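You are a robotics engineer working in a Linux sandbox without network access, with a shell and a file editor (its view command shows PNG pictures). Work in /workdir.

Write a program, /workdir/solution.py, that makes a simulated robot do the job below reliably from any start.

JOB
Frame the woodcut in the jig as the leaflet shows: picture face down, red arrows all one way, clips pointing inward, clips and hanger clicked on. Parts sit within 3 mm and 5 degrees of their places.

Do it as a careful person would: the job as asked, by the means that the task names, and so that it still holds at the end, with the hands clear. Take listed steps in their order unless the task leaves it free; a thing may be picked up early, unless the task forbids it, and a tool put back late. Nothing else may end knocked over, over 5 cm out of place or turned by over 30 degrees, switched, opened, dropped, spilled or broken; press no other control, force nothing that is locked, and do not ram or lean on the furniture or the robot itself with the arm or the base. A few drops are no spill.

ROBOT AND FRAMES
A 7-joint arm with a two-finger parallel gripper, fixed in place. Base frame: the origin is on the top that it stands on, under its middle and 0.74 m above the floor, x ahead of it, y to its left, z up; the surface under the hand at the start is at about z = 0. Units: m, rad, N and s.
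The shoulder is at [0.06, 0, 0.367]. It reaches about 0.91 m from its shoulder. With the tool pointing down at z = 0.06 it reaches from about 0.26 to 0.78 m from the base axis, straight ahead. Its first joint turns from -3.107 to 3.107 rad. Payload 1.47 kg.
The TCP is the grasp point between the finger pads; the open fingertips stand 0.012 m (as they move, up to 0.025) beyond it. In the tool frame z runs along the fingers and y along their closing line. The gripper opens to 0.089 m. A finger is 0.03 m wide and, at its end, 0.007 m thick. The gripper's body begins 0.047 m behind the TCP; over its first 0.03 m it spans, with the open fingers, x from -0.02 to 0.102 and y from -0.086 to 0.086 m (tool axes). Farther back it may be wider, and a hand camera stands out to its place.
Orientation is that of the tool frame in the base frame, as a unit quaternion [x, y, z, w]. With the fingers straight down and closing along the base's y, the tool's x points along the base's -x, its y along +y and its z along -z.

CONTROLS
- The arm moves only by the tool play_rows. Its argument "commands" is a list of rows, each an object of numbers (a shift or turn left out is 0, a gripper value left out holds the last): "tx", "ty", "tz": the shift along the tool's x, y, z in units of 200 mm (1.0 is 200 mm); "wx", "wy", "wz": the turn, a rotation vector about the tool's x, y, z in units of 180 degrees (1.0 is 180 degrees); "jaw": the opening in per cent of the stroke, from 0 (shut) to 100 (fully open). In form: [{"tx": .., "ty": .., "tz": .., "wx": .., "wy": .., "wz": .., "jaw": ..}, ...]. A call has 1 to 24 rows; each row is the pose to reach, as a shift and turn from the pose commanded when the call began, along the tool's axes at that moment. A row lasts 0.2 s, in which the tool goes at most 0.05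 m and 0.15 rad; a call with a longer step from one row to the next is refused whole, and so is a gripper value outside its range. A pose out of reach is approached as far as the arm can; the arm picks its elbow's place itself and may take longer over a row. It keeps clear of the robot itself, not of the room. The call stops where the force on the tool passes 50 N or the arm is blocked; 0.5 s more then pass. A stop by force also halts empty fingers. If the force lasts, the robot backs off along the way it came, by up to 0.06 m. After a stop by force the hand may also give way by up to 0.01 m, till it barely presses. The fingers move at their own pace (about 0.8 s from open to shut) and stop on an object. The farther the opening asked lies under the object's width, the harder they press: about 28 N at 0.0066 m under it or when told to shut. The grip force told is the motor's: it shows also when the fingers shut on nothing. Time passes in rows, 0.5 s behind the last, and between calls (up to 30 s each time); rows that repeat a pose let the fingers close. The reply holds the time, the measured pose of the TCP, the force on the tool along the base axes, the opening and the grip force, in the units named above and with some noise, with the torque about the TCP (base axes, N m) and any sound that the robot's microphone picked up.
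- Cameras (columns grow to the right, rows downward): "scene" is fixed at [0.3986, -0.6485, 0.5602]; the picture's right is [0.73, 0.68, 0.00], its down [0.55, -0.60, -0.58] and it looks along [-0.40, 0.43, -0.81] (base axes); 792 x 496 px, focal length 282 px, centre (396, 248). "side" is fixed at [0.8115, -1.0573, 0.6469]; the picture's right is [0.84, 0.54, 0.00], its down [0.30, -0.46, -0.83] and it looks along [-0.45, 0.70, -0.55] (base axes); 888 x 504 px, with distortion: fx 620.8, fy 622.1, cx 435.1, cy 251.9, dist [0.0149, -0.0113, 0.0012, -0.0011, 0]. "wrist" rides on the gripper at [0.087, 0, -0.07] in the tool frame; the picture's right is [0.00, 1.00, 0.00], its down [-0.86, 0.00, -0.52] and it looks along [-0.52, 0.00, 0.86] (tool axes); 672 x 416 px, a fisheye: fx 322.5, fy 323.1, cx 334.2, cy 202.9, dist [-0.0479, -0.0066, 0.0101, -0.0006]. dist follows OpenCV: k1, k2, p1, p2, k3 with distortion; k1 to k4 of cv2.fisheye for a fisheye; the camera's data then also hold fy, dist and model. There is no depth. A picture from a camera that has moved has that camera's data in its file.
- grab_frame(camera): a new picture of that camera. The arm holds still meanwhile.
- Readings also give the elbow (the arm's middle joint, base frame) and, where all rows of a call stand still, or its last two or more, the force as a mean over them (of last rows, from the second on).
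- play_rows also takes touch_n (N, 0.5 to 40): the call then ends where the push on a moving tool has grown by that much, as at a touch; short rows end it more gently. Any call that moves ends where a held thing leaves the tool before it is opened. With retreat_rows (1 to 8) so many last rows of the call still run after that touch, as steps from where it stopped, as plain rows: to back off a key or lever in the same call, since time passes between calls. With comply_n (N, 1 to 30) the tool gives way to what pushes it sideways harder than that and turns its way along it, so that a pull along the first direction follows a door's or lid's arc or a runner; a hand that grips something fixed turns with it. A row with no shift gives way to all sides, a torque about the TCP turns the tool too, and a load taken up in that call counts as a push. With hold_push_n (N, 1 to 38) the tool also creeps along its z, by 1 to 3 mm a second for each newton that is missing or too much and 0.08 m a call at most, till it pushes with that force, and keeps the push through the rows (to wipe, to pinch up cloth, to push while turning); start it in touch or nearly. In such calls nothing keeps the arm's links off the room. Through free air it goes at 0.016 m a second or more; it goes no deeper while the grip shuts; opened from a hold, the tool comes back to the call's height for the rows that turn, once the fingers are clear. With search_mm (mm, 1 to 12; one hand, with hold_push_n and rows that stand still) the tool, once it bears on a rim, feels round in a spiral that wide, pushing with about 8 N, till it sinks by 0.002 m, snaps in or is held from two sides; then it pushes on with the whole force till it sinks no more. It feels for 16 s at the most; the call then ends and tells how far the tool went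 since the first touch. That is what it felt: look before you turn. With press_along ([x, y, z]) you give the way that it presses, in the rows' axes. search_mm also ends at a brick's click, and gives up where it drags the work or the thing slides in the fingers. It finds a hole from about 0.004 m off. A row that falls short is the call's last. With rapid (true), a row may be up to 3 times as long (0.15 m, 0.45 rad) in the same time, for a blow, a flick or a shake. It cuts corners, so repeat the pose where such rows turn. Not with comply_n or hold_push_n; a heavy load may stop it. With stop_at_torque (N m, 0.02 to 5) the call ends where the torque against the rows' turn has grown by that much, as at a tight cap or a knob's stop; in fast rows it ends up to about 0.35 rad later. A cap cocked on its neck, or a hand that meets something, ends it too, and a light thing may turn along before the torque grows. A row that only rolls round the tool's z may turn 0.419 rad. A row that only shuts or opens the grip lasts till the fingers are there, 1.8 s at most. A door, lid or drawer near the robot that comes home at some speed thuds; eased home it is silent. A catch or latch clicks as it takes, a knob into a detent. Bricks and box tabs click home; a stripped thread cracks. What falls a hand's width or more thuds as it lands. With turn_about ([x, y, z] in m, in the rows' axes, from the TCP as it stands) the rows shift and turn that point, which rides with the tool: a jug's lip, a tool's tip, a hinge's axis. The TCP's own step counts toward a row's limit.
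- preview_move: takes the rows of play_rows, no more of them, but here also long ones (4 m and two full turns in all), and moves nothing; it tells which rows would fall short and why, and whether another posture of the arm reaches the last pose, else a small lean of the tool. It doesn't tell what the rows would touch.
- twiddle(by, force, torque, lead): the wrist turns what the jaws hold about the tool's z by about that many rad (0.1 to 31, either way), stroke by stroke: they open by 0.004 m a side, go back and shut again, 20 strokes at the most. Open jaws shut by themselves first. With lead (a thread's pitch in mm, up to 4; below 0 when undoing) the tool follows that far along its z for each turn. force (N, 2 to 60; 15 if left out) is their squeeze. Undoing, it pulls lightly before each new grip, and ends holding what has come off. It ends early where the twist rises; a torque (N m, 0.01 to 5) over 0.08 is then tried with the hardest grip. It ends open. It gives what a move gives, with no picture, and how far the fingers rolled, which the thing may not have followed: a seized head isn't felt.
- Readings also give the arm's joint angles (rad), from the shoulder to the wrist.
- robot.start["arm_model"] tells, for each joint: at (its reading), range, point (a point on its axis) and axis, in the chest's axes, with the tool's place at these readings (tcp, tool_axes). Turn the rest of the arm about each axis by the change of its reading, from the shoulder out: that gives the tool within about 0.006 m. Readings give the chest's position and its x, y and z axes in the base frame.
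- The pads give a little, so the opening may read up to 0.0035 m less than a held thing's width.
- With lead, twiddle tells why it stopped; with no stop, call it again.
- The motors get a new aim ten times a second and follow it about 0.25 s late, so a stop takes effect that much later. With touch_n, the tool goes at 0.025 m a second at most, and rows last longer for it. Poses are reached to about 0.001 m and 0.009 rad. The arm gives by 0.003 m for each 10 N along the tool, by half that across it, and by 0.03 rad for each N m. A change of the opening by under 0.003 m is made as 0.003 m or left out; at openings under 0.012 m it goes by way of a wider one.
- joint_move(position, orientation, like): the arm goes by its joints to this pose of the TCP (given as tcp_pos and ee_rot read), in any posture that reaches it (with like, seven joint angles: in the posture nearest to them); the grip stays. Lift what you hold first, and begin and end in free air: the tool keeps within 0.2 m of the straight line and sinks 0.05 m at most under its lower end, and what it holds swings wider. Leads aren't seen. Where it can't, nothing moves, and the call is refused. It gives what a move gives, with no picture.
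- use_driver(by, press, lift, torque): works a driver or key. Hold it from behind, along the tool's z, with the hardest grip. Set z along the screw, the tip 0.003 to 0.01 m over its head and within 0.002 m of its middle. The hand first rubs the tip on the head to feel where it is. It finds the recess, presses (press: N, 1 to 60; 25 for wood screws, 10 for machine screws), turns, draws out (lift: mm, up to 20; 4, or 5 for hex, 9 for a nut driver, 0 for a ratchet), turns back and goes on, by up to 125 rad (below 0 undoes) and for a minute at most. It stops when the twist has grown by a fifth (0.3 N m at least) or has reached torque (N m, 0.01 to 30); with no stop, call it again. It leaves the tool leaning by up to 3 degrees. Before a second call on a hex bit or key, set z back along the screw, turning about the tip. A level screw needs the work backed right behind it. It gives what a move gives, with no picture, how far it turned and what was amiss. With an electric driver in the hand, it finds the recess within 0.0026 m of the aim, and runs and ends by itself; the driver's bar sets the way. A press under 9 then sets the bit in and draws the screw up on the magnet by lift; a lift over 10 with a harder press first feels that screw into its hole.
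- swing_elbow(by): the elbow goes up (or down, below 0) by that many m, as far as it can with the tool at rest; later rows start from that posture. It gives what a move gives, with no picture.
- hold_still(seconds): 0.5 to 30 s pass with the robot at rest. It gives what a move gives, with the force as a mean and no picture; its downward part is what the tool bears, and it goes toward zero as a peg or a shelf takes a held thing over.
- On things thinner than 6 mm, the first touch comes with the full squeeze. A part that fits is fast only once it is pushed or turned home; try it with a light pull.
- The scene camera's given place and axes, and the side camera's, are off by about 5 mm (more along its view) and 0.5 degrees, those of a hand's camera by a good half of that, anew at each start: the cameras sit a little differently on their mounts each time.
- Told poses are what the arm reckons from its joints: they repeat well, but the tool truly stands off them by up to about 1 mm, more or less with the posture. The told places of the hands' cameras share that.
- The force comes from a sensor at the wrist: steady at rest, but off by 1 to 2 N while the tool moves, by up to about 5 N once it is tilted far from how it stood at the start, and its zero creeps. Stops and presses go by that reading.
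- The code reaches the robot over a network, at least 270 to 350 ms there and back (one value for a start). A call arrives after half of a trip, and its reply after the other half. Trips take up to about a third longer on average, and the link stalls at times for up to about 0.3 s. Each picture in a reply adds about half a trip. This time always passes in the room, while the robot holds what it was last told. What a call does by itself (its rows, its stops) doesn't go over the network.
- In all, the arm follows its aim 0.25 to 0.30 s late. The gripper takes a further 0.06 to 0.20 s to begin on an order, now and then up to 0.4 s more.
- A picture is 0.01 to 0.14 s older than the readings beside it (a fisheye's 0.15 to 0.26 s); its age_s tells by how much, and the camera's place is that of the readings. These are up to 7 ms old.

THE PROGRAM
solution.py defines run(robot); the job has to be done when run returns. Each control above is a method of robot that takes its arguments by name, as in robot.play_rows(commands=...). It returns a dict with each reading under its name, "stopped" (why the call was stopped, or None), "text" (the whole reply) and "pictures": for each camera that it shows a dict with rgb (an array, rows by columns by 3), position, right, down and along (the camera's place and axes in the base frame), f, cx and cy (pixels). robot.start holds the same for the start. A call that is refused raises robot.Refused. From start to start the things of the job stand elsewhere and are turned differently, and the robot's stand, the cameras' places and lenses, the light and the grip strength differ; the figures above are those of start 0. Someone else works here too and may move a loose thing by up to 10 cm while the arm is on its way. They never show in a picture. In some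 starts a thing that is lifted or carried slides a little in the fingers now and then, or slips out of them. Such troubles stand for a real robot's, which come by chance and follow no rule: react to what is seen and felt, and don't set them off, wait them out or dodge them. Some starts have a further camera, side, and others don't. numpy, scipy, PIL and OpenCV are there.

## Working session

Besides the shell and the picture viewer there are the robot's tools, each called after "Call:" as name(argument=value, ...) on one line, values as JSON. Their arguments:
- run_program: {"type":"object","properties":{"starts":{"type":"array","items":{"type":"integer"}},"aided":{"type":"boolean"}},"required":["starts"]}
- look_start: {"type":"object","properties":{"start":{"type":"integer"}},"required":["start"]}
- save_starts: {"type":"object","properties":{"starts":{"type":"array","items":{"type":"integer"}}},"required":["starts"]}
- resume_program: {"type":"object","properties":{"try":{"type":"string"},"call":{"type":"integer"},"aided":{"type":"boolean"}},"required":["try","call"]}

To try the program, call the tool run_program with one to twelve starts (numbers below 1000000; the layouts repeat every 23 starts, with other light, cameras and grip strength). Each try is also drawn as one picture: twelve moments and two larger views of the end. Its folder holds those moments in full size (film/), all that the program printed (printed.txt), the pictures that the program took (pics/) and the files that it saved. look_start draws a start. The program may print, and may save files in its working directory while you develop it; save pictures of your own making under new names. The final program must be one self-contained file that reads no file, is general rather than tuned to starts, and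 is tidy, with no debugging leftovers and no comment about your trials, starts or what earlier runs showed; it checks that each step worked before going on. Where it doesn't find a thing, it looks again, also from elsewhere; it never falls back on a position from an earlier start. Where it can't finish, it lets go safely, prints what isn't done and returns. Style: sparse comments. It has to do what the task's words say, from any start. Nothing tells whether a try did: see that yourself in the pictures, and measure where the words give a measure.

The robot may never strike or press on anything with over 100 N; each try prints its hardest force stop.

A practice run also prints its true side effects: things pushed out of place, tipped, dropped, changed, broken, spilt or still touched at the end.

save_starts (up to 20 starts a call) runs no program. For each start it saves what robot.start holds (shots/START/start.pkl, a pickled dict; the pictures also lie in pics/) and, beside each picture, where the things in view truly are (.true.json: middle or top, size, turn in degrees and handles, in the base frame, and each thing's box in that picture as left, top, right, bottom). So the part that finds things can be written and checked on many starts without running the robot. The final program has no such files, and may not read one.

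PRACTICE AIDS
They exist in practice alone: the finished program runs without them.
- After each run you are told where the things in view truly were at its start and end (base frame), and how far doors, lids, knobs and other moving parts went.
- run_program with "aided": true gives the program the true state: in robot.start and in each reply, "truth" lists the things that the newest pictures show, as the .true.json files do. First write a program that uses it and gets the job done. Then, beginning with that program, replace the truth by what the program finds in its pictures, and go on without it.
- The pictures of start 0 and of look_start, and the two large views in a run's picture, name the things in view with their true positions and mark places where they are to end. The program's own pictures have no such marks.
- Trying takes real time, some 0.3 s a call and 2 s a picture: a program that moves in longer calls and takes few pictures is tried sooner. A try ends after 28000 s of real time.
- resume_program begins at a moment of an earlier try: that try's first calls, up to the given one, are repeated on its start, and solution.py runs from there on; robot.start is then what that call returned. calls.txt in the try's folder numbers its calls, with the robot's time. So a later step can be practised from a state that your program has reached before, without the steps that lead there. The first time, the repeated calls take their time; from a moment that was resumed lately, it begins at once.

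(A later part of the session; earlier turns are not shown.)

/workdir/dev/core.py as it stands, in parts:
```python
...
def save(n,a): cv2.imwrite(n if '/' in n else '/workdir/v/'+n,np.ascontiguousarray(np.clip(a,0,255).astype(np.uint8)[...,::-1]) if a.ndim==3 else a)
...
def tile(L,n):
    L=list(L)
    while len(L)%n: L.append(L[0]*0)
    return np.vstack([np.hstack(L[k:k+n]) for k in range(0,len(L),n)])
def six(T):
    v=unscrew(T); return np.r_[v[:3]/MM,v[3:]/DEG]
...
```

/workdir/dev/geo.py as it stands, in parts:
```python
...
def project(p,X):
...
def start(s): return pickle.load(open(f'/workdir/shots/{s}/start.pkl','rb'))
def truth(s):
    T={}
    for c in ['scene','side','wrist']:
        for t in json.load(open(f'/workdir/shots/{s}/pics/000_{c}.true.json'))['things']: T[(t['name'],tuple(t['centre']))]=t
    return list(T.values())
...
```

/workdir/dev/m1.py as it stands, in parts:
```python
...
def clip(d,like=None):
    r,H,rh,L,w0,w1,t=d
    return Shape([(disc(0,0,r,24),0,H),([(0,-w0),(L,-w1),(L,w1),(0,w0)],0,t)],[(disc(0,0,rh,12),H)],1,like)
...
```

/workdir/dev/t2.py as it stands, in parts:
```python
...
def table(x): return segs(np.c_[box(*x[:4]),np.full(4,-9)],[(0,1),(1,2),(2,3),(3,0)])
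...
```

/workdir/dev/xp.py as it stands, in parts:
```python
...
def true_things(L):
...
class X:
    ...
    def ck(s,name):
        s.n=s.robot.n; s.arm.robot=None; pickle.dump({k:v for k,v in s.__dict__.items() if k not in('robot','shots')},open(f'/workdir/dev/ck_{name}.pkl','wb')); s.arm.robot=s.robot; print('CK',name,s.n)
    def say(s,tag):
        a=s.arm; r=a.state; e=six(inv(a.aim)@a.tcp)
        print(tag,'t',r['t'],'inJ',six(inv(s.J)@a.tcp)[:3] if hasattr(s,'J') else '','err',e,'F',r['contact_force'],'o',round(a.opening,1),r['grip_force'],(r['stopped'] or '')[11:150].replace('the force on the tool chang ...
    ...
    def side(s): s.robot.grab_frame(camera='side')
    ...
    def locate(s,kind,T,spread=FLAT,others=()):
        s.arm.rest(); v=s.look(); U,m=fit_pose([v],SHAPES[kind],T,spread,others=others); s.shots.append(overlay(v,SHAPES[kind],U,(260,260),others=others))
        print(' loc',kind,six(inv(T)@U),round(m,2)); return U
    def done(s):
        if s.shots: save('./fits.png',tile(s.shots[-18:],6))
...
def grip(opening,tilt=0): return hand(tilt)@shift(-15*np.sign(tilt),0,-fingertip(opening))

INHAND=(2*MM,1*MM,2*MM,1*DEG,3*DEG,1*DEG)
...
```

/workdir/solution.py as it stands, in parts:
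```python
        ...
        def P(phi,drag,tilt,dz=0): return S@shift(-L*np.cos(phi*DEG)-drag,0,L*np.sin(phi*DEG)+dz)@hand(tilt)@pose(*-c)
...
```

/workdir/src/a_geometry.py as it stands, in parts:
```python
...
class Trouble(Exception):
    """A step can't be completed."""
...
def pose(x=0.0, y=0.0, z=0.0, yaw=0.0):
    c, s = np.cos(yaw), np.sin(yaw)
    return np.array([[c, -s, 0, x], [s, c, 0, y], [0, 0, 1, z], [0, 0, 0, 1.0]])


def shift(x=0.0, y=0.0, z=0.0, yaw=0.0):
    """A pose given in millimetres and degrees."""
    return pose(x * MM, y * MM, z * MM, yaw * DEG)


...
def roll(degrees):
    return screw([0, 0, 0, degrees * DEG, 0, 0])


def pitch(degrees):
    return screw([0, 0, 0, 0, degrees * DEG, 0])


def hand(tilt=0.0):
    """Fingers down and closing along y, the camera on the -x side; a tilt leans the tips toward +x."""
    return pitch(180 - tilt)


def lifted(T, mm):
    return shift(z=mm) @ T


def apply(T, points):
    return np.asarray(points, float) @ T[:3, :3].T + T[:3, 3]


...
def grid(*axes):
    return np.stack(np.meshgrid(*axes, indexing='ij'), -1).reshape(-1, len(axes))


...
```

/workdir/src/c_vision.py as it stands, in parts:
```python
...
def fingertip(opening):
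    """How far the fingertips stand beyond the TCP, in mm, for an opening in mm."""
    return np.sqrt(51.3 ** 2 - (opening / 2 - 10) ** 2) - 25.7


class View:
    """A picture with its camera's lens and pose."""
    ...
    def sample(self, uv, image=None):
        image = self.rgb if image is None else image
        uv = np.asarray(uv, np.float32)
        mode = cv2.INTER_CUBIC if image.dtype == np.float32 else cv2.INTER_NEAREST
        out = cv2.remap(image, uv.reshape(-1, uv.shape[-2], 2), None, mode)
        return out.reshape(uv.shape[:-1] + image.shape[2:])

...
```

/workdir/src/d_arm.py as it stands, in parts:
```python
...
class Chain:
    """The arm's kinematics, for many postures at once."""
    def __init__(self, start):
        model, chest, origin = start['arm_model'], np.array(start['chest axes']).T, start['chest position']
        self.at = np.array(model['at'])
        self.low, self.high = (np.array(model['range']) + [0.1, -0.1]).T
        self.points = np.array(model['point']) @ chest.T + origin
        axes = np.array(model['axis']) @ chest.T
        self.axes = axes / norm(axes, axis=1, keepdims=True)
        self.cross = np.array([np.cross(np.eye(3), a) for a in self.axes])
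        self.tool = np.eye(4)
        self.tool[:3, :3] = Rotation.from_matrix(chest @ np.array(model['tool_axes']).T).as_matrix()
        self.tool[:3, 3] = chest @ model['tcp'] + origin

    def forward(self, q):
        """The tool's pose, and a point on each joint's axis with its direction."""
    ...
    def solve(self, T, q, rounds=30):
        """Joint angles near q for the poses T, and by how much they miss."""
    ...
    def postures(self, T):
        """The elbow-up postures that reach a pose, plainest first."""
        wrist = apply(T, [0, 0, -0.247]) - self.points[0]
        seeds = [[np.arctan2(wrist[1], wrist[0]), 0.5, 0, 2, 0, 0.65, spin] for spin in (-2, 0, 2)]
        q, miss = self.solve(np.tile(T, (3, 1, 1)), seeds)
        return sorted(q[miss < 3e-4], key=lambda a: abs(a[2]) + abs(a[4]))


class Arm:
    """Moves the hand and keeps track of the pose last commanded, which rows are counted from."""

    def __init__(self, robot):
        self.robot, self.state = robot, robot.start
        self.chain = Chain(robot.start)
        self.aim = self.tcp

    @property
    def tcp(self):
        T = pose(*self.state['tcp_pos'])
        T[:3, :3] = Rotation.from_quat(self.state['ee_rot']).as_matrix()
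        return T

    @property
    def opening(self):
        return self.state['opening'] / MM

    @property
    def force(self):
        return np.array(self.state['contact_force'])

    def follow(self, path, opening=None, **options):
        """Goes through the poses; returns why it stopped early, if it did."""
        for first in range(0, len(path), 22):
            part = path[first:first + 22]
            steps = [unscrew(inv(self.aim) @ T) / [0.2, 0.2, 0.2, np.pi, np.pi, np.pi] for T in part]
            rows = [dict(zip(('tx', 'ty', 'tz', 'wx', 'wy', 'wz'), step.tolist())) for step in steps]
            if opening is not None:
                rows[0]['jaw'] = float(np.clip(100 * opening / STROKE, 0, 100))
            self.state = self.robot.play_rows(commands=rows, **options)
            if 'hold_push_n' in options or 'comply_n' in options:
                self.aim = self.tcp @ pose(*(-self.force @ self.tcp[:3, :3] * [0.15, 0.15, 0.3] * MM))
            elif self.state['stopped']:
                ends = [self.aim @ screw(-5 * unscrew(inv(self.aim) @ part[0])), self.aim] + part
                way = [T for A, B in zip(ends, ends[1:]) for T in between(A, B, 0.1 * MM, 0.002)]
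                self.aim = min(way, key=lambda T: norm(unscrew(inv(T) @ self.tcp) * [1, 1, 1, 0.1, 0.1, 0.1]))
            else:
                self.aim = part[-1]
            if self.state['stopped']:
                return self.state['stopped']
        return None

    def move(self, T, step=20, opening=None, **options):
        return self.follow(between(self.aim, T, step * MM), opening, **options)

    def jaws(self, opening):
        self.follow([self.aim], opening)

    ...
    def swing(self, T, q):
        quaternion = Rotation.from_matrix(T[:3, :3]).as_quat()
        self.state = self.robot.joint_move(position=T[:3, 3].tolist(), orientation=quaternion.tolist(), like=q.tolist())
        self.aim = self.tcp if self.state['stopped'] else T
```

View /workdir/v/a.png

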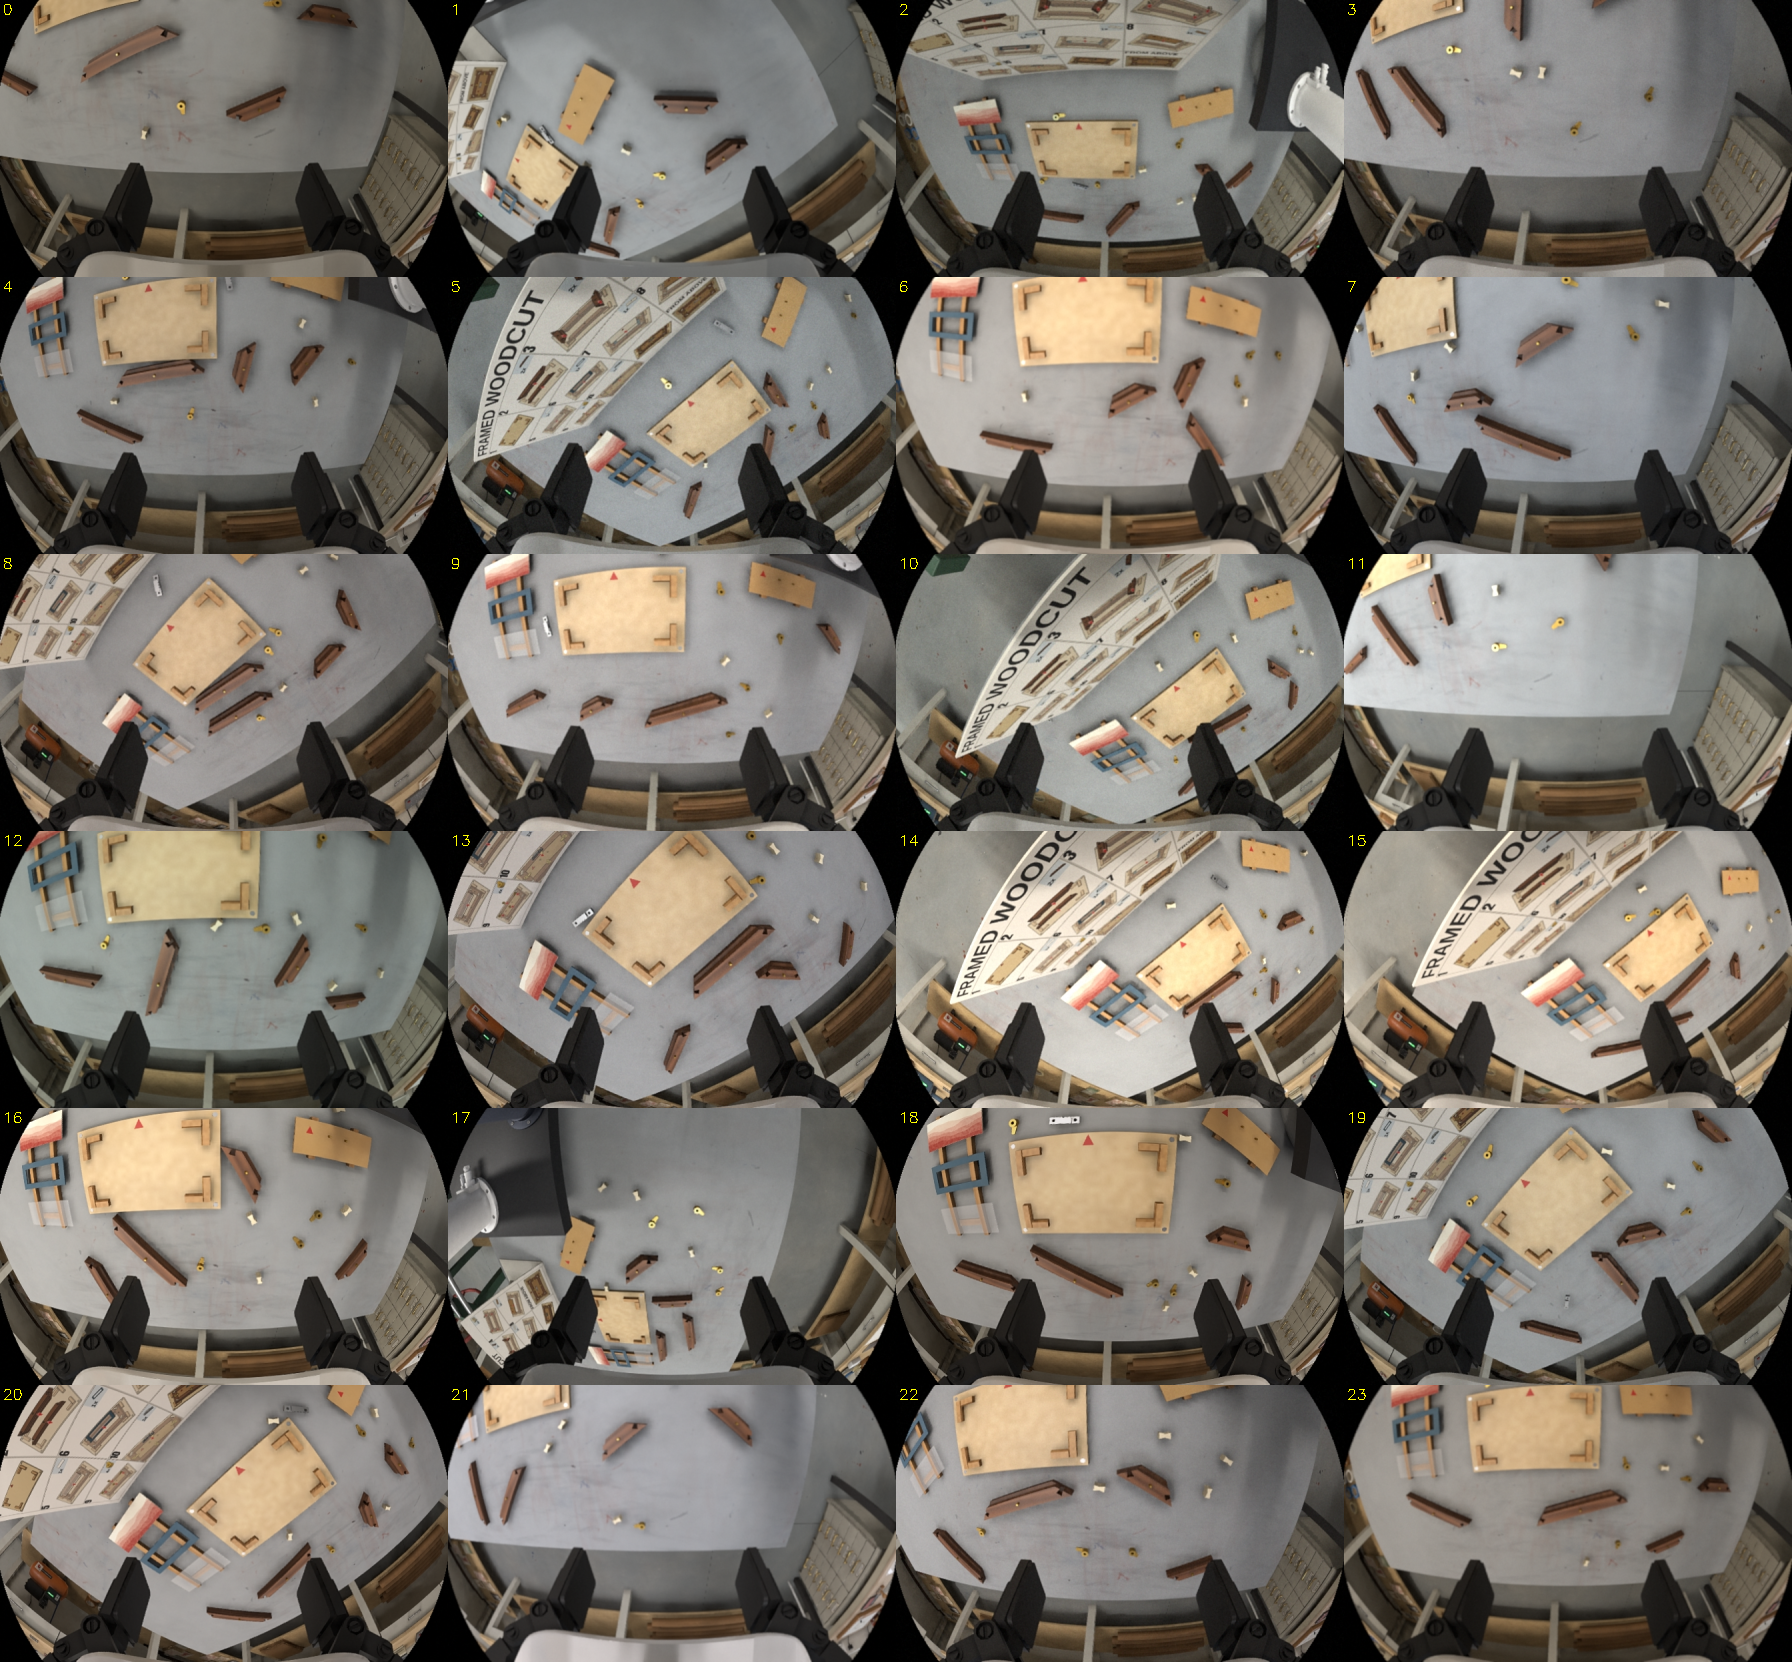

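```bash
cd /workdir; cat > src/f_room.py <<'EOF'


# Free space

def block(x0, x1, y0, y1, z0, z1):
    """A box given in mm, as the map that takes the cube of corners +-1 onto it."""
    half = np.abs([x1 - x0, y1 - y0, z1 - z0]) * MM / 2
    return shift((x0 + x1) / 2, (y0 + y1) / 2, (z0 + z1) / 2) @ np.diag([*half, 1])


def blocks_of(shape):
    return np.array([block(*np.r_[np.c_[o.min(0), o.max(0)].ravel(), z0, z1] / MM) for o, z0, z1 in shape.prisms])


def hand_blocks(opening):
    y, z = opening / 2, fingertip(opening)
    finger = [(-15, 15, y, y + 8, z - 14, z), (-15, 15, y, y + 13, z - 38, z - 14),
              (-20, 20, y, y + 22, z - 58, z - 38), (-21, 21, 10, y + 44, -62, z - 58)]
    body = [(-24, 24, -55, 55, -100, -43), (-41, 41, -55, 55, -190, -100), (-58, -24, -28, 28, -118, -72),
            (20, 110, -28, 28, -105, -52)]
    return np.array([shift(yaw=a) @ block(*b) for b in finger for a in (0, 180)] + [block(*b) for b in body])


def gaps(A, B):
    """Lower bounds on the distances between pairs of boxes."""
    edges = np.concatenate([A[:, :3, :3], B[:, :3, :3]], 2)
    faces = (edges / norm(edges, axis=1, keepdims=True)).swapaxes(1, 2)
    axes = np.concatenate([faces, np.cross(faces[:, :3, None], faces[:, None, 3:]).reshape(-1, 9, 3)], 1)
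    gap, size = np.abs(axes @ (A - B)[:, :3, 3:])[..., 0] - np.abs(axes @ edges).sum(2), norm(axes, axis=2)
    return np.where(size > 0.01, gap / np.maximum(size, 0.01), -1).max(1)


def distances(moving, fixed, far):
    """For each row of moving boxes, the distance to the nearest fixed one in mm, up to far."""
    extents = np.abs(moving[..., None, :3, :3]).sum(-1) + np.abs(fixed[:, :3, :3]).sum(-1)
    i, j, k = np.nonzero((np.abs(moving[..., None, :3, 3] - fixed[:, :3, 3]) - extents).max(-1) < far * MM)
    least = np.full(len(moving), float(far))
    np.minimum.at(least, i, gaps(moving[i, j], fixed[k]) / MM)
    return least


TABLE = block(-2000, 2000, -2000, 2000, -200, -4)
STAND = [block(-144, 144, -133, 222, 76, 106), block(-110, -50, 140, 200, 0, 900)]
COLUMN = block(-10, 130, -70, 70, 100, 450)
LEAFLET = shift(0, 190, -9) @ roll(60) @ block(-214, 214, -5, 312, -160, 3)


class Thing:
    def __init__(self, kind, T):
        self.kind, self.T, self.shape, self.fitted = kind, T, SHAPES[kind], False


class Mover(Arm):
    """Takes the hand, and what it holds, round everything that is known to stand on the table."""

    def __init__(self, robot):
        super().__init__(robot)
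        self.furniture, self.things, self.held, self.hold = [], [], None, None

    def obstacles(self):
        loose = [b for thing in self.things if thing is not self.held for b in thing.T @ blocks_of(thing.shape)]
        return np.array([TABLE, *STAND, *self.furniture, *loose])

    def hand_room(self, poses, opening, hold=None):
        """The hand's distance from everything, in mm; with hold, that of the held thing too."""
        moving = hand_blocks(opening)
        if hold is not None:
            moving = np.r_[moving, hold @ blocks_of(self.held.shape)]
        return distances(np.array(poses)[:, None] @ moving, np.r_[self.obstacles(), [COLUMN]], 30)

    def arm_room(self, q):
        """The same for the forearm and wrist, taken as a row of balls."""
        joints = self.chain.forward(q)[1]
        elbow, wrist, flange = joints[:, 3], joints[:, 5], joints[:, 6]
        balls = np.tile(block(-1, 1, -1, 1, -1, 1), (len(q), 8, 1, 1))
        balls[..., :3, 3] = np.stack([*np.linspace(elbow, wrist, 6), (wrist + flange) / 2, flange], 1)
        return distances(balls, self.obstacles(), 100) - 66

    def posture(self, poses):
        """The best posture at the first pose from which the arm can go on through the others."""
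        def strain(q):
            near_limits = np.clip(0.4 - np.minimum(q - self.chain.low, self.chain.high - q), 0, None)[[0, 4, 5, 6]]
            return abs(q[2]) + 0.2 * abs(q[4]) + 2 * near_limits.sum() + 0.03 * norm(q - self.joints)

        for q in sorted(self.chain.postures(poses[0]), key=strain):
            way = [q]
            for T in poses[1:]:
                way.append(self.chain.solve(T[None], way[-1][None])[0][0])
            way = np.array(way)
            reached = np.abs(self.chain.forward(way)[0] - poses).max() < 1e-3
            if reached and np.abs(way[:, 2]).max() < 0.7 and self.arm_room(way).min() > 5:
                return q, strain(q)
        return None, np.inf

    def raised(self, q, height):
        T = self.chain.forward(q)[0]
        T[2, 3] = max(T[2, 3], height * MM)
        return self.chain.solve(T[None], q[None], 12)[0][0]

    def is_free(self, a, b, margin):
        q = np.linspace(a, b, 4 + int(np.abs(b - a) @ [40, 40, 20, 30, 15, 15, 8]))
        room = np.minimum(self.hand_room(self.chain.forward(q)[0], self.opening, self.hold), self.arm_room(q))
        return room.min() >= min(margin, room[0] - 1, room[-1] - 1) and room[1:-1].min() > min(0, room[0] - 1)

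    def travel(self, T, q=None):
        """Goes through free air to a pose, rising as far as it takes."""
        q = self.posture([T])[0] if q is None else q
        if q is None:
            raise Trouble('a pose is out of reach')
        for height in (0, 110, 160, 220, 290, 360, 440):
            stops = [self.joints, self.raised(self.joints, height), self.raised(q, height), q]
            legs = [(a, b) for a, b in zip(stops, stops[1:]) if np.abs(a - b).max() > 0.003]
            if all(self.is_free(a, b, 22) for a, b in legs):
                break
        else:
            raise Trouble('there is no free way')
        while legs:
            a, b = legs.pop(0)
            A, middle, B = self.chain.forward([a, (a + b) / 2, b])[0]
            bulge = (middle - (A + B) / 2)[:3, 3]
            if norm(bulge) > 0.09 or middle[2, 3] < min(A[2, 3], B[2, 3]) - 0.02:
                legs[:0] = [(a, (a + b) / 2), ((a + b) / 2, b)]
            elif self.swing(B if legs else T, b):
                raise Trouble('the arm was stopped on its way')
EOF
python3 - <<'EOF'
import re
p='/workdir/src/d_arm.py'; s=open(p).read()
s=s.replace("""        self.points = np.array(model['point'])""","""        self.low[3] = 0.72  # the elbow stays a little bent
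        self.points = np.array(model['point'])""")
s=s.replace("""        return sorted(q[miss < 3e-4], key=lambda a: abs(a[2]) + abs(a[4]))""","""        return q[miss < 3e-4]""").replace("The elbow-up postures that reach a pose, plainest first.","Postures with the elbow up that reach a pose.")
s=s.replace("""    @property
    def force(self):""","""    @property
    def joints(self):
        return np.array(self.state['joint angles'])

    @property
    def force(self):""")
s=s.replace("""            elif self.state['stopped']:
""","""            elif 'left the tool' in (self.state['stopped'] or ''):
                self.aim = self.tcp
            elif self.state['stopped']:
""")
s=s.replace("""        self.aim = self.tcp if self.state['stopped'] else T
""","""        self.aim = self.tcp if self.state['stopped'] else T
        return self.state['stopped']
""")
open(p,'w').write(s)
EOF
grep -h -o "the held thing left[^']*" runs/*/printed.txt | head -3; grep -h "left" runs/00[5-8]*/printed.txt | cut -c1-330 | head
cd dev; python3 -c "
from core import *
import geo
s=geo.start(0); c=Chain(s)
q=np.array(s['joint angles'])
for j4 in (0.2,0.3,0.4,0.5,0.72,0.9):
    q[3]=j4; P=c.forward(q)[1]; print(j4,norm(P[5]-P[0]))
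print(np.array(s['arm_model']['point'])*1000)
"
```

```text
the held thing left the tool; the commanded pose is  {
the held thing left the tool; the commanded pose is now the measured one
the held thing left the tool; the commanded pose is now the measured one
lift t 75.3 inJ [-226.52 -154.88   47.48] err [10.46 -2.67 -4.88  0.59  1.31  0.29] F [0.2, -0.2, -0.1] o 0.0 22.8 stopped in row 3: the held thing left the tool; the commanded pose is  {'stopped in row 3': 'the held thing left the tool; the commanded pose is now the measured one'}
stopped in row 2: the held thing left the tool; the commanded pose is now the measured one
up t 275.9 inJ [  86.59 -149.43   46.38] err [ 0.07  0.17 -0.04  0.07  0.09 -0.01] F [0.3, -0.3, 0.0] o 0.0 21.8 row 2: the held thing left the tool; the commanded pose is now the measured one 
0.2 0.6457622157708839
0.3 0.6481707146126587
0.4 0.648970192649716
0.5 0.6481586106800689
0.72 0.6407184690116293
0.9 0.6289045834824923
[[  60.     0.     0. ]
 [  60.     0.     0. ]
 [  84.7    8.   291.9]
 [ 134.8   -7.2  288.1]
 [ 433.7 -104.5  131.4]
 [ 433.7 -104.5  131.4]
 [ 505.6 -129.2   34.5]]
```

```bash
cd /workdir/dev; python3 -c "
from core import *
from xp import true_things
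import geo
out=[]
for k in (1,4,9,16,18,17):
    p=geo.start(k)['pictures']['wrist']; v=View(p)
    for kind in ('backing','mount'):
        T=dict(true_things(geo.truth(k)))[kind]
        P=apply(T,grid(np.arange(-150,150,1),np.arange(150,-150,-1),[-2])*MM).reshape(300,300,3).swapaxes(0,1)
        a=v.sample(v.project(P)).clip(0,255).astype(np.uint8).copy()
        for g in range(0,300,50): a[g,::4]=0; a[::4,g]=0
        out.append(a)
save('a.png',tile(out,6))
"
```

```text
(no output)
```

View /workdir/v/a.png

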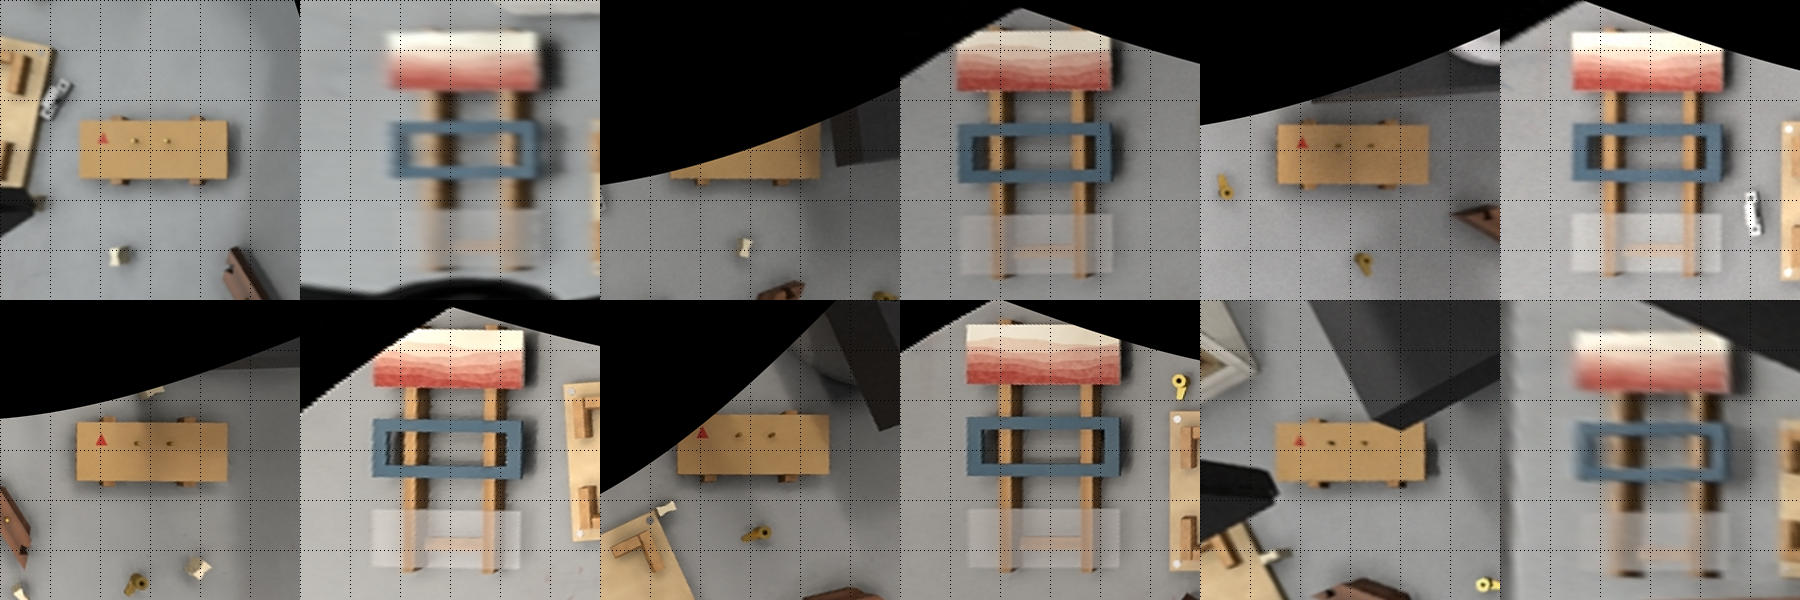

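```bash
cd /workdir; cat >> dev/xp.py <<'EOF'

def upgrade(s):
    a=s.arm; m=Mover.__new__(Mover); m.__dict__.update(a.__dict__); m.chain.low[3]=0.72
    if not hasattr(m,'furniture'):
        D=dict(s.things)
        m.furniture=[s.J@LEAFLET,*(s.J@blocks_of(JIG)),s.J@block(-98,98,-53,53,0,29),D['mount']@block(-50,50,-135,135,-12,-1),D['backing']@block(-48,48,-38,38,-12,-1)]
        m.things=[Thing(k,T) for k,T in s.things if k in('card','backing','clip')]; m.held=m.hold=None
    s.arm=m; return m
def pivot_path(alpha,L,c,press=2,drag=20):
    out=[]; 
    t=85
    def room(t,phi): return L*np.sin(phi*DEG)+min(z*np.cos(t*DEG)-119*np.sin(t*DEG) for z in (70,125))
    while room(t,90-t+alpha)<28: t-=1
    phi0=90-t+alpha
    for u in np.linspace(0,1,25):
        phi=phi0+(4-phi0)*u
        t=min(t,85*(1-u)**.5)
        while room(t,phi)<28: t-=1
        out.append(shift(-L*np.cos(phi*DEG)-drag*u,0,L*np.sin(phi*DEG)-press*min(1,6*u)*np.sin(phi*DEG))@hand(t)@pose(*-c))
    return np.array(out),phi0
def flip(s,t1):
    a=s.arm; kind='card'; th=[t for t in a.things if t.kind==kind][0]
    a.jaws(72); a.travel(lifted(th.T@shift(20)@grip(58),90)); th.T=T=s.locate(kind,th.T,(3*MM,3*MM,.3*MM,0,0,5*DEG))
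    G=shift(62,0,-6 if t1 else -3)@grip(58,-t1)
    q,_=a.posture([lifted(T@G,40),T@G]); print(q,a.hand_room([T@G],72))
    a.travel(lifted(T@G,40),q); a.move(T@G,3,touch_n=4); a.jaws(0); s.say('shut')
    a.held=th; a.hold=inv(G); a.move(lifted(a.aim,50))
    c=apply(inv(G),[.062,0,.001]); L=136
    path,phi0=pivot_path(90-t1,L,c); print('phi0',phi0,c*1000)
    best=[]
    for x,y,yaw in grid(np.arange(-300,451,50),np.arange(-300,101,50),np.arange(0,360,45)):
        S=s.J@shift(x,y,-9,yaw)
        if not .35<norm(S[:2,3])<.62: continue
        if distances((S@block(-175,15,-45,45,5,30))[None,None],a.obstacles()[1:],30)[0]<25: continue
        if a.hand_room(S@path[[0,6,12,16]],58).min()<20: continue
        q,cost=a.posture([lifted(S@path[0],25),*(S@path[::4])])
        if q is not None: best.append((cost,x,y,yaw,q))
        if len(best)>12: break
    best.sort(key=lambda b:b[0]); print(len(best),best[0]); _,x,y,yaw,q=best[0]; S=s.J@shift(x,y,-9,yaw)
    a.travel(lifted(S@path[0],25),q); s.say('swung'); s.side()
    U=s.locate(kind,a.tcp@a.hold,INHAND)
    a.move(lifted(S@path[0],-8),2,touch_n=2); s.say('touch'); dz=(a.aim-S@path[0])[2,3]; print('dz',dz*1000)
    path=[pose(z=dz*(1-k/24))@S@P for k,P in enumerate(path)]
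    for k in range(6):
        a.follow(path[1+4*k:5+4*k]); s.say(f'pivot{k}')
        if k<3: s.side()
    s.side()
    T=S@shift(-20-74*np.cos(4*DEG),0,8,0)@pitch(4)@shift(yaw=180)
    T=s.locate(kind,T,(5*MM,1*MM,2*MM,1*DEG,2*DEG,1*DEG)); a.hold=inv(a.tcp)@T; print('hold',six(inv(hand())@inv(a.hold)), six(a.hold))
    a.move(lifted(a.aim,40)); T=s.locate(kind,a.tcp@a.hold,INHAND); s.side()
EOF
cat > solution.py <<'EOF'
import sys; sys.path.insert(0,'/workdir/dev')
from xp import *
def run(robot):
    s=X(robot,'mount'); a=upgrade(s)
    try:
        flip(s,0)
    finally: s.done()
EOF
```

```text
(no output)
```

Call:
resume_program(try="008_start0", call=268, aided=true)

```text
start 0: the program crashed; ended at 496 s after 25 calls; force stops 0; side effects: none; picture: runs/010_start0/film.png
truly, at the start (base frame, m): long frame rail middle [0.459, -0.29, 0.015], turned 107.0 degrees; long frame rail middle [0.468, -0.629, 0.015], turned -115.0 degrees; short frame rail middle [0.561, -0.071, 0.015], turned -64.0 degrees; short frame rail middle [0.395, 0.033, 0.015], turned 93.0 degrees; dovetail key middle [0.297, -0.044, 0.009], turned -119.0 degrees; dovetail key middle [0.179, -0.282, 0.009], turned 110.0 degrees; dovetail key middle [0.61, -0.269, 0.009], turned 162.0 degrees; dovetail key middle [0.369, -0.121, 0.009], turned 93.0 degrees; acrylic pane middle [0.345, -0.649, 0.014], turned 87.0 degrees; window mount middle [0.255, -0.645, 0.013], turned 87.0 degrees; woodcut card middle [0.165, -0.641, 0.013], turned 87.0 degrees; backing board middle [0.231, -0.147, 0.017], turned 98.0 degrees; frame clip middle [0.392, -0.057, 0.006], turned -169.0 degrees; frame clip middle [0.565, -0.196, 0.006], turned -88.0 degrees; frame clip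 middle [0.201, -0.456, 0.006], turned -141.0 degrees; frame clip middle [0.367, -0.202, 0.006], turned 107.0 degrees
truly, at the end (base frame, m): long frame rail middle [0.338, -0.38, 0.024], turned 90.0 degrees; long frame rail middle [0.262, -0.38, 0.024], turned -90.0 degrees; short frame rail middle [0.3, -0.297, 0.024], turned -180.0 degrees; short frame rail middle [0.301, -0.463, 0.024], turned 0.0 degrees; dovetail key middle [0.339, -0.297, 0.028], turned -45.0 degrees; dovetail key middle [0.339, -0.464, 0.028], turned -135.0 degrees; dovetail key middle [0.261, -0.297, 0.028], turned -135.0 degrees; dovetail key middle [0.262, -0.464, 0.028], turned -43.0 degrees; acrylic pane middle [0.3, -0.381, 0.02], turned 90.0 degrees; window mount middle [0.3, -0.381, 0.023], turned 90.0 degrees; woodcut card middle [0.554, 0.0, 0.001], turned 31.0 degrees; backing board middle [0.231, -0.147, 0.017], turned 98.0 degrees; frame clip middle [0.392, -0.057, 0.006], turned -169.0 degrees; frame clip middle [0.565, -0.196, 0.006], turned -88.0 degrees; frame clip middle [0.201, -0.456, 0.006], turned -141.0 degrees; frame clip middle [0.367, -0.202, 0.006], turned 107.0 degrees
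 loc card [-0.16 -0.04 -0.19  0.    0.    0.43] 0.97
[-1.38  0.77 -0.    1.71  0.    0.66  0.23] [1.24]
shut t 468.7 inJ [-198.91  132.14   21.72] err [ 0.07 -0.09  0.07 -0.16  0.17 -0.14] F [-0.1, -0.3, -0.1] o 58.0 28.1  
phi0 100 [ 0.    0.   17.95]
13 (np.float64(0.21436330972224132), np.int64(300), np.int64(-200), np.int64(135), array([ 0.18,  1.1 , -0.01,  1.25, -0.68,  2.05, -0.48]))
swung t 477.4 inJ [ 295.37 -196.08  153.82] err [-0.77  0.5  -0.03  0.18  0.22  0.38] F [-0.1, -0.5, 0.0] o 58.0 27.3  
 loc card [ 0.21 -0.66 -0.77  0.   -0.2   0.11] 0.9
touch t 483.8 inJ [ 294.97 -195.68  128.82] err [-0.15  0.5   0.66  0.12  0.09  0.24] F [-0.5, -0.6, 0.6] o 58.0 28.2 row 15: TOUCH 
dz 0.7352941176470285
pivot0 t 485.6 inJ [ 324.89 -224.87  128.72] err [ 0.04 -0.02 -0.09  0.15  0.04  0.07] F [-0.1, -0.4, -0.4] o 58.0 27.9  
pivot1 t 487.9 inJ [ 350.   -251.65  125.92] err [-4.51  1.17  1.01  0.23 -1.02  0.22] F [-4.1, -4.2, 9.7] o 58.0 27.4  
pivot2 t 490.2 inJ [ 377.32 -279.94  119.92] err [-11.19   1.85  -8.63   0.    -0.26   0.21] F [-2.9, 0.1, 26.6] o 58.0 27.6  
pivot3 t 492.6 inJ [ 399.03 -302.62   95.32] err [ -6.52   2.54 -13.16  -0.13   0.2   -0.05] F [4.2, 2.2, 21.7] o 58.0 27.9  
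pivot4 t 494.9 inJ [ 409.24 -309.82   51.82] err [ 0.  0.  0.  0.  0. -0.] F [-0.2, -0.6, -0.3] o 0.0 22.1 row 4: the held thing left the tool; the commanded pose is now the measured one 
Traceback (most recent call last):
  File "solution.py", line 6, in run
    flip(s,0)
    ~~~~^^^^^
  File "/workdir/dev/xp.py", line 165, in flip
    a.follow(path[1+4*k:5+4*k]); s.say(f'pivot{k}')
    ~~~~~~~~^^^^^^^^^^^^^^^^^^^
  File "/workdir/src/d_arm.py", line 92, in follow
    self.state = self.robot.play_rows(commands=rows, **options)
                 ~~~~~~~~~~~~~~~~~~~~^^^^^^^^^^^^^^^^^^^^^^^^^^
  File "/workdir/dev/xp.py", line 18, in f
    s.n+=1; return getattr(s.r,name)(**k)
                   ~~~~~~~~~~~~~~~~~^^^^^
Refused: row 4 steps farther than a row can; nothing moved
```

```bash
cd /workdir/dev; cat > sides.py <<'EOF'
from core import *
import glob,sys
G=sorted(glob.glob(f'../runs/{sys.argv[1]}/pics/*side.png')); print(len(G))
x0,x1,y0,y1=map(int,sys.argv[2:6]) if len(sys.argv)>5 else (230,680,60,460)
H=[cv2.resize(cv2.imread(g)[y0:y1,x0:x1,::-1],None,fx=440/(x1-x0),fy=440/(x1-x0)) for g in G[-8:]]
save('a.png',tile(H,4)*1.3)
EOF
python3 sides.py 010_start0 450 780 60 340
```

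```text
4
```

View /workdir/v/a.png

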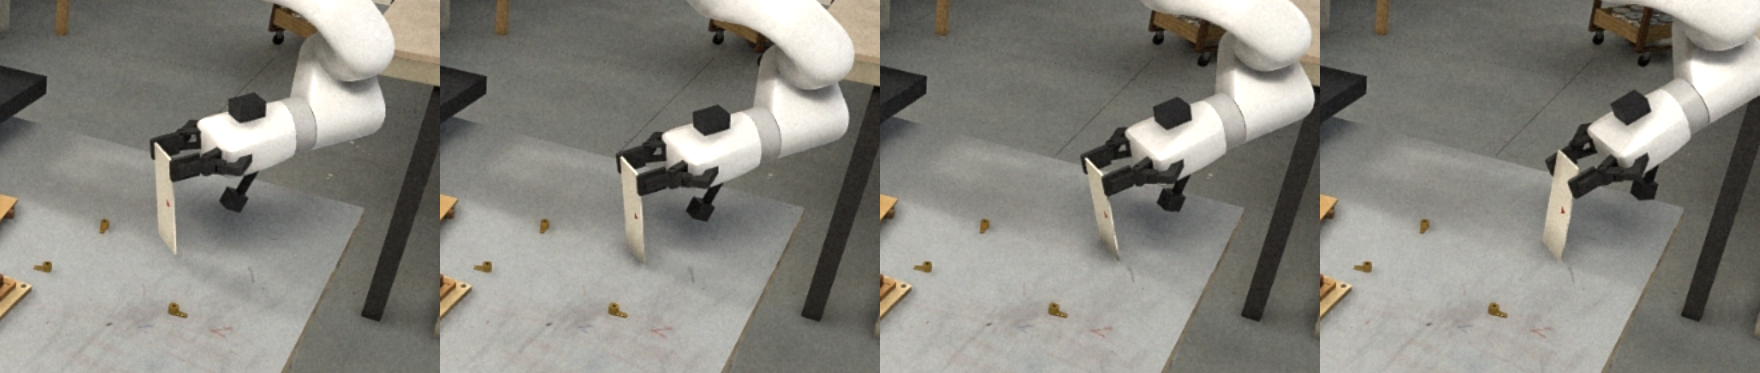

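```bash
cd /workdir; python3 - <<'EOF'
s=open('dev/xp.py').read()
s=s[:s.index('def pivot_path')]+'''
def pivot_path(alpha,c,L=148,drag=30):
    out=[]; t=85
    def room(t,phi): return L*np.sin(phi*DEG)+70*np.cos(t*DEG)-118*np.sin(t*DEG)
    while room(t,90-t+alpha)<28: t-=1
    phi0=90-t+alpha
    for u in np.linspace(0,1,25):
        phi=phi0+(5-phi0)*u
        t=min(t,85*(1-u)**.7)
        while room(t,phi)<28: t-=1
        out.append(shift(-L*np.cos(phi*DEG)-drag*u**.7,0,L*np.sin(phi*DEG))@hand(t)@pose(*-c))
    return np.array(out),phi0
def flip(s,t1):
    a=s.arm; kind='card'; th=[t for t in a.things if t.kind==kind][0]
    a.jaws(72); a.travel(lifted(th.T@shift(20)@grip(58),90)); th.T=T=s.locate(kind,th.T,(3*MM,3*MM,.3*MM,0,0,5*DEG))
    c=np.array([-7,0,fingertip(58)-8])*MM
    G=shift(74,0,1.25)@hand(-t1)@pose(*-c)
    q,_=a.posture([lifted(T@G,40),T@G]); print(q,a.hand_room([T@G],72))
    a.travel(lifted(T@G,40),q); a.move(T@G,3,touch_n=4); s.say('down'); a.jaws(0); s.say('shut')
    a.held=th; a.hold=inv(G); a.move(lifted(a.aim,50))
    path,phi0=pivot_path(90-t1,c); print('phi0',phi0,c*1000)
    best=[]
    for x,y,yaw in grid(np.arange(-300,451,50),np.arange(-300,101,50),np.arange(0,360,45)):
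        S=s.J@shift(x,y,-9,yaw)
        if not .35<norm(S[:2,3])<.62: continue
        if distances((S@block(-195,15,-45,45,5,30))[None,None],a.obstacles()[1:],30)[0]<25: continue
        if a.hand_room(S@path[[0,6,12,16]],58).min()<20: continue
        q,cost=a.posture([lifted(S@path[0],25),*(S@path[::4])])
        if q is not None: best.append((cost,x,y,yaw,q))
        if len(best)>12: break
    best.sort(key=lambda b:b[0]); print(len(best),best[0]); _,x,y,yaw,q=best[0]; S=s.J@shift(x,y,-9,yaw)
    a.travel(lifted(S@path[0],25),q); s.say('swung'); s.side()
    U=s.locate(kind,a.tcp@a.hold,INHAND)
    a.move(S@path[0]); 
    for k in range(6):
        if a.follow([S@P for P in path[1+4*k:5+4*k]]): s.say('stop'); return
        s.say(f'pivot{k}'); s.side()
    T=S@shift(-30-74,0,6.5,0)@pitch(5)@shift(yaw=180)@roll(0)
    T=s.locate(kind,T,(5*MM,1*MM,2*MM,1*DEG,2*DEG,1*DEG)); print('hold',six(inv(hand())@inv(a.hold)), six(inv(a.tcp)@T))
    a.move(lifted(a.aim,-10),2,touch_n=3); s.say('table'); a.jaws(66); a.held=a.hold=None; a.move(lifted(a.aim,50))
    th.T=S@shift(-30-74,0,0,180)
    a.travel(lifted(th.T@shift(20)@grip(58),90)); th.T=T=s.locate(kind,th.T,(5*MM,5*MM,.1*MM,0,0,5*DEG)); s.ck('flipped')
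'''
open('dev/xp.py','w').write(s)
EOF
sed -i 's/flip(s,0)/flip(s,35)/' solution.py
```

```text
(no output)
```

Call:
resume_program(try="008_start0", call=268, aided=true)

```text
start 0: the program crashed; ended at 497 s after 28 calls; force stops 0; side effects: fr print is still touched; picture: runs/011_start0/film.png
truly, at the start (base frame, m): long frame rail middle [0.459, -0.29, 0.015], turned 107.0 degrees; long frame rail middle [0.468, -0.629, 0.015], turned -115.0 degrees; short frame rail middle [0.561, -0.071, 0.015], turned -64.0 degrees; short frame rail middle [0.395, 0.033, 0.015], turned 93.0 degrees; dovetail key middle [0.297, -0.044, 0.009], turned -119.0 degrees; dovetail key middle [0.179, -0.282, 0.009], turned 110.0 degrees; dovetail key middle [0.61, -0.269, 0.009], turned 162.0 degrees; dovetail key middle [0.369, -0.121, 0.009], turned 93.0 degrees; acrylic pane middle [0.345, -0.649, 0.014], turned 87.0 degrees; window mount middle [0.255, -0.645, 0.013], turned 87.0 degrees; woodcut card middle [0.165, -0.641, 0.013], turned 87.0 degrees; backing board middle [0.231, -0.147, 0.017], turned 98.0 degrees; frame clip middle [0.392, -0.057, 0.006], turned -169.0 degrees; frame clip middle [0.565, -0.196, 0.006], turned -88.0 degrees; frame clip middle [0.201, -0.456, 0.006], turned -141.0 degrees; frame clip middle [0.367, -0.202, 0.006], turned 107.0 degrees
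truly, at the end (base frame, m): long frame rail middle [0.338, -0.38, 0.024], turned 90.0 degrees; long frame rail middle [0.262, -0.38, 0.024], turned -90.0 degrees; short frame rail middle [0.3, -0.297, 0.024], turned -180.0 degrees; short frame rail middle [0.301, -0.463, 0.024], turned 0.0 degrees; dovetail key middle [0.339, -0.297, 0.028], turned -45.0 degrees; dovetail key middle [0.339, -0.464, 0.028], turned -135.0 degrees; dovetail key middle [0.261, -0.297, 0.028], turned -135.0 degrees; dovetail key middle [0.262, -0.464, 0.028], turned -43.0 degrees; acrylic pane middle [0.3, -0.381, 0.02], turned 90.0 degrees; window mount middle [0.3, -0.381, 0.023], turned 90.0 degrees; woodcut card middle [0.527, -0.053, 0.018], turned 45.0 degrees; backing board middle [0.231, -0.147, 0.017], turned 98.0 degrees; frame clip middle [0.392, -0.057, 0.006], turned -169.0 degrees; frame clip middle [0.565, -0.196, 0.006], turned -88.0 degrees; frame clip middle [0.201, -0.456, 0.006], turned -141.0 degrees; frame clip middle [0.367, -0.202, 0.006], turned 107.0 degrees
 loc card [-0.16 -0.04 -0.19  0.    0.    0.43] 0.97
[-1.11  0.75 -0.16  2.21  0.33 -0.39  0.07] [4.3]
down t 469.1 inJ [-185.01  131.45   19.82] err [ 0.51 -0.17  0.    0.07 -0.03 -0.08] F [-0.3, -0.7, -0.3] o 72.4 0.2  
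shut t 471.1 inJ [-184.91  131.45   19.72] err [ 0.37 -0.16  0.03  0.07 -0.03 -0.08] F [-0.4, -0.7, -0.4] o 58.0 27.9  
phi0 65 [-7.    0.   13.95]
13 (np.float64(0.2391877813220522), np.int64(250), np.int64(-150), np.int64(135), array([ 0.2 ,  1.15, -0.01,  1.16, -0.68,  2.08, -0.49]))
swung t 481.2 inJ [ 304.58 -205.28  145.02] err [ 0.67  0.5  -0.06 -0.06  0.17  0.25] F [-0.2, -0.6, -0.1] o 58.0 27.8  
 loc card [ 0.27 -0.77 -0.8   0.15  0.09  0.1 ] 0.9
pivot0 t 486.8 inJ [ 327.39 -227.06  110.02] err [-0.22 -0.23 -0.46 -0.03 -0.15  0.09] F [-0.1, -1.1, 1.2] o 58.0 28.2  
pivot1 t 489.0 inJ [ 345.6  -245.45   96.52] err [-0.53 -0.1  -1.29 -0.17  0.26  0.22] F [0.2, -0.7, 1.1] o 58.0 27.8  
pivot2 t 491.3 inJ [ 359.71 -259.05   79.62] err [-0.79 -0.47 -0.18 -0.07  0.14  0.09] F [-0.7, -0.6, 0.5] o 58.0 27.7  
pivot3 t 493.6 inJ [ 371.41 -270.14   60.32] err [-0.41 -0.9  -0.22 -0.2   0.11 -0.03] F [-0.5, -1.1, 0.4] o 58.0 28.1  
pivot4 t 496.0 inJ [ 378.72 -278.34   39.72] err [ 0.03 -0.27 -0.63 -0.19  0.19 -0.1 ] F [0.1, -0.1, 0.9] o 58.0 28.3  
Traceback (most recent call last):
  File "solution.py", line 6, in run
    flip(s,35)
    ~~~~^^^^^^
  File "/workdir/dev/xp.py", line 164, in flip
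    if a.follow([S@P for P in path[1+4*k:5+4*k]]): s.say('stop'); return
       ~~~~~~~~^^^^^^^^^^^^^^^^^^^^^^^^^^^^^^^^^^
  File "/workdir/src/d_arm.py", line 92, in follow
    self.state = self.robot.play_rows(commands=rows, **options)
                 ~~~~~~~~~~~~~~~~~~~~^^^^^^^^^^^^^^^^^^^^^^^^^^
  File "/workdir/dev/xp.py", line 18, in f
    s.n+=1; return getattr(s.r,name)(**k)
                   ~~~~~~~~~~~~~~~~~^^^^^
Refused: row 4 steps farther than a row can; nothing moved
```

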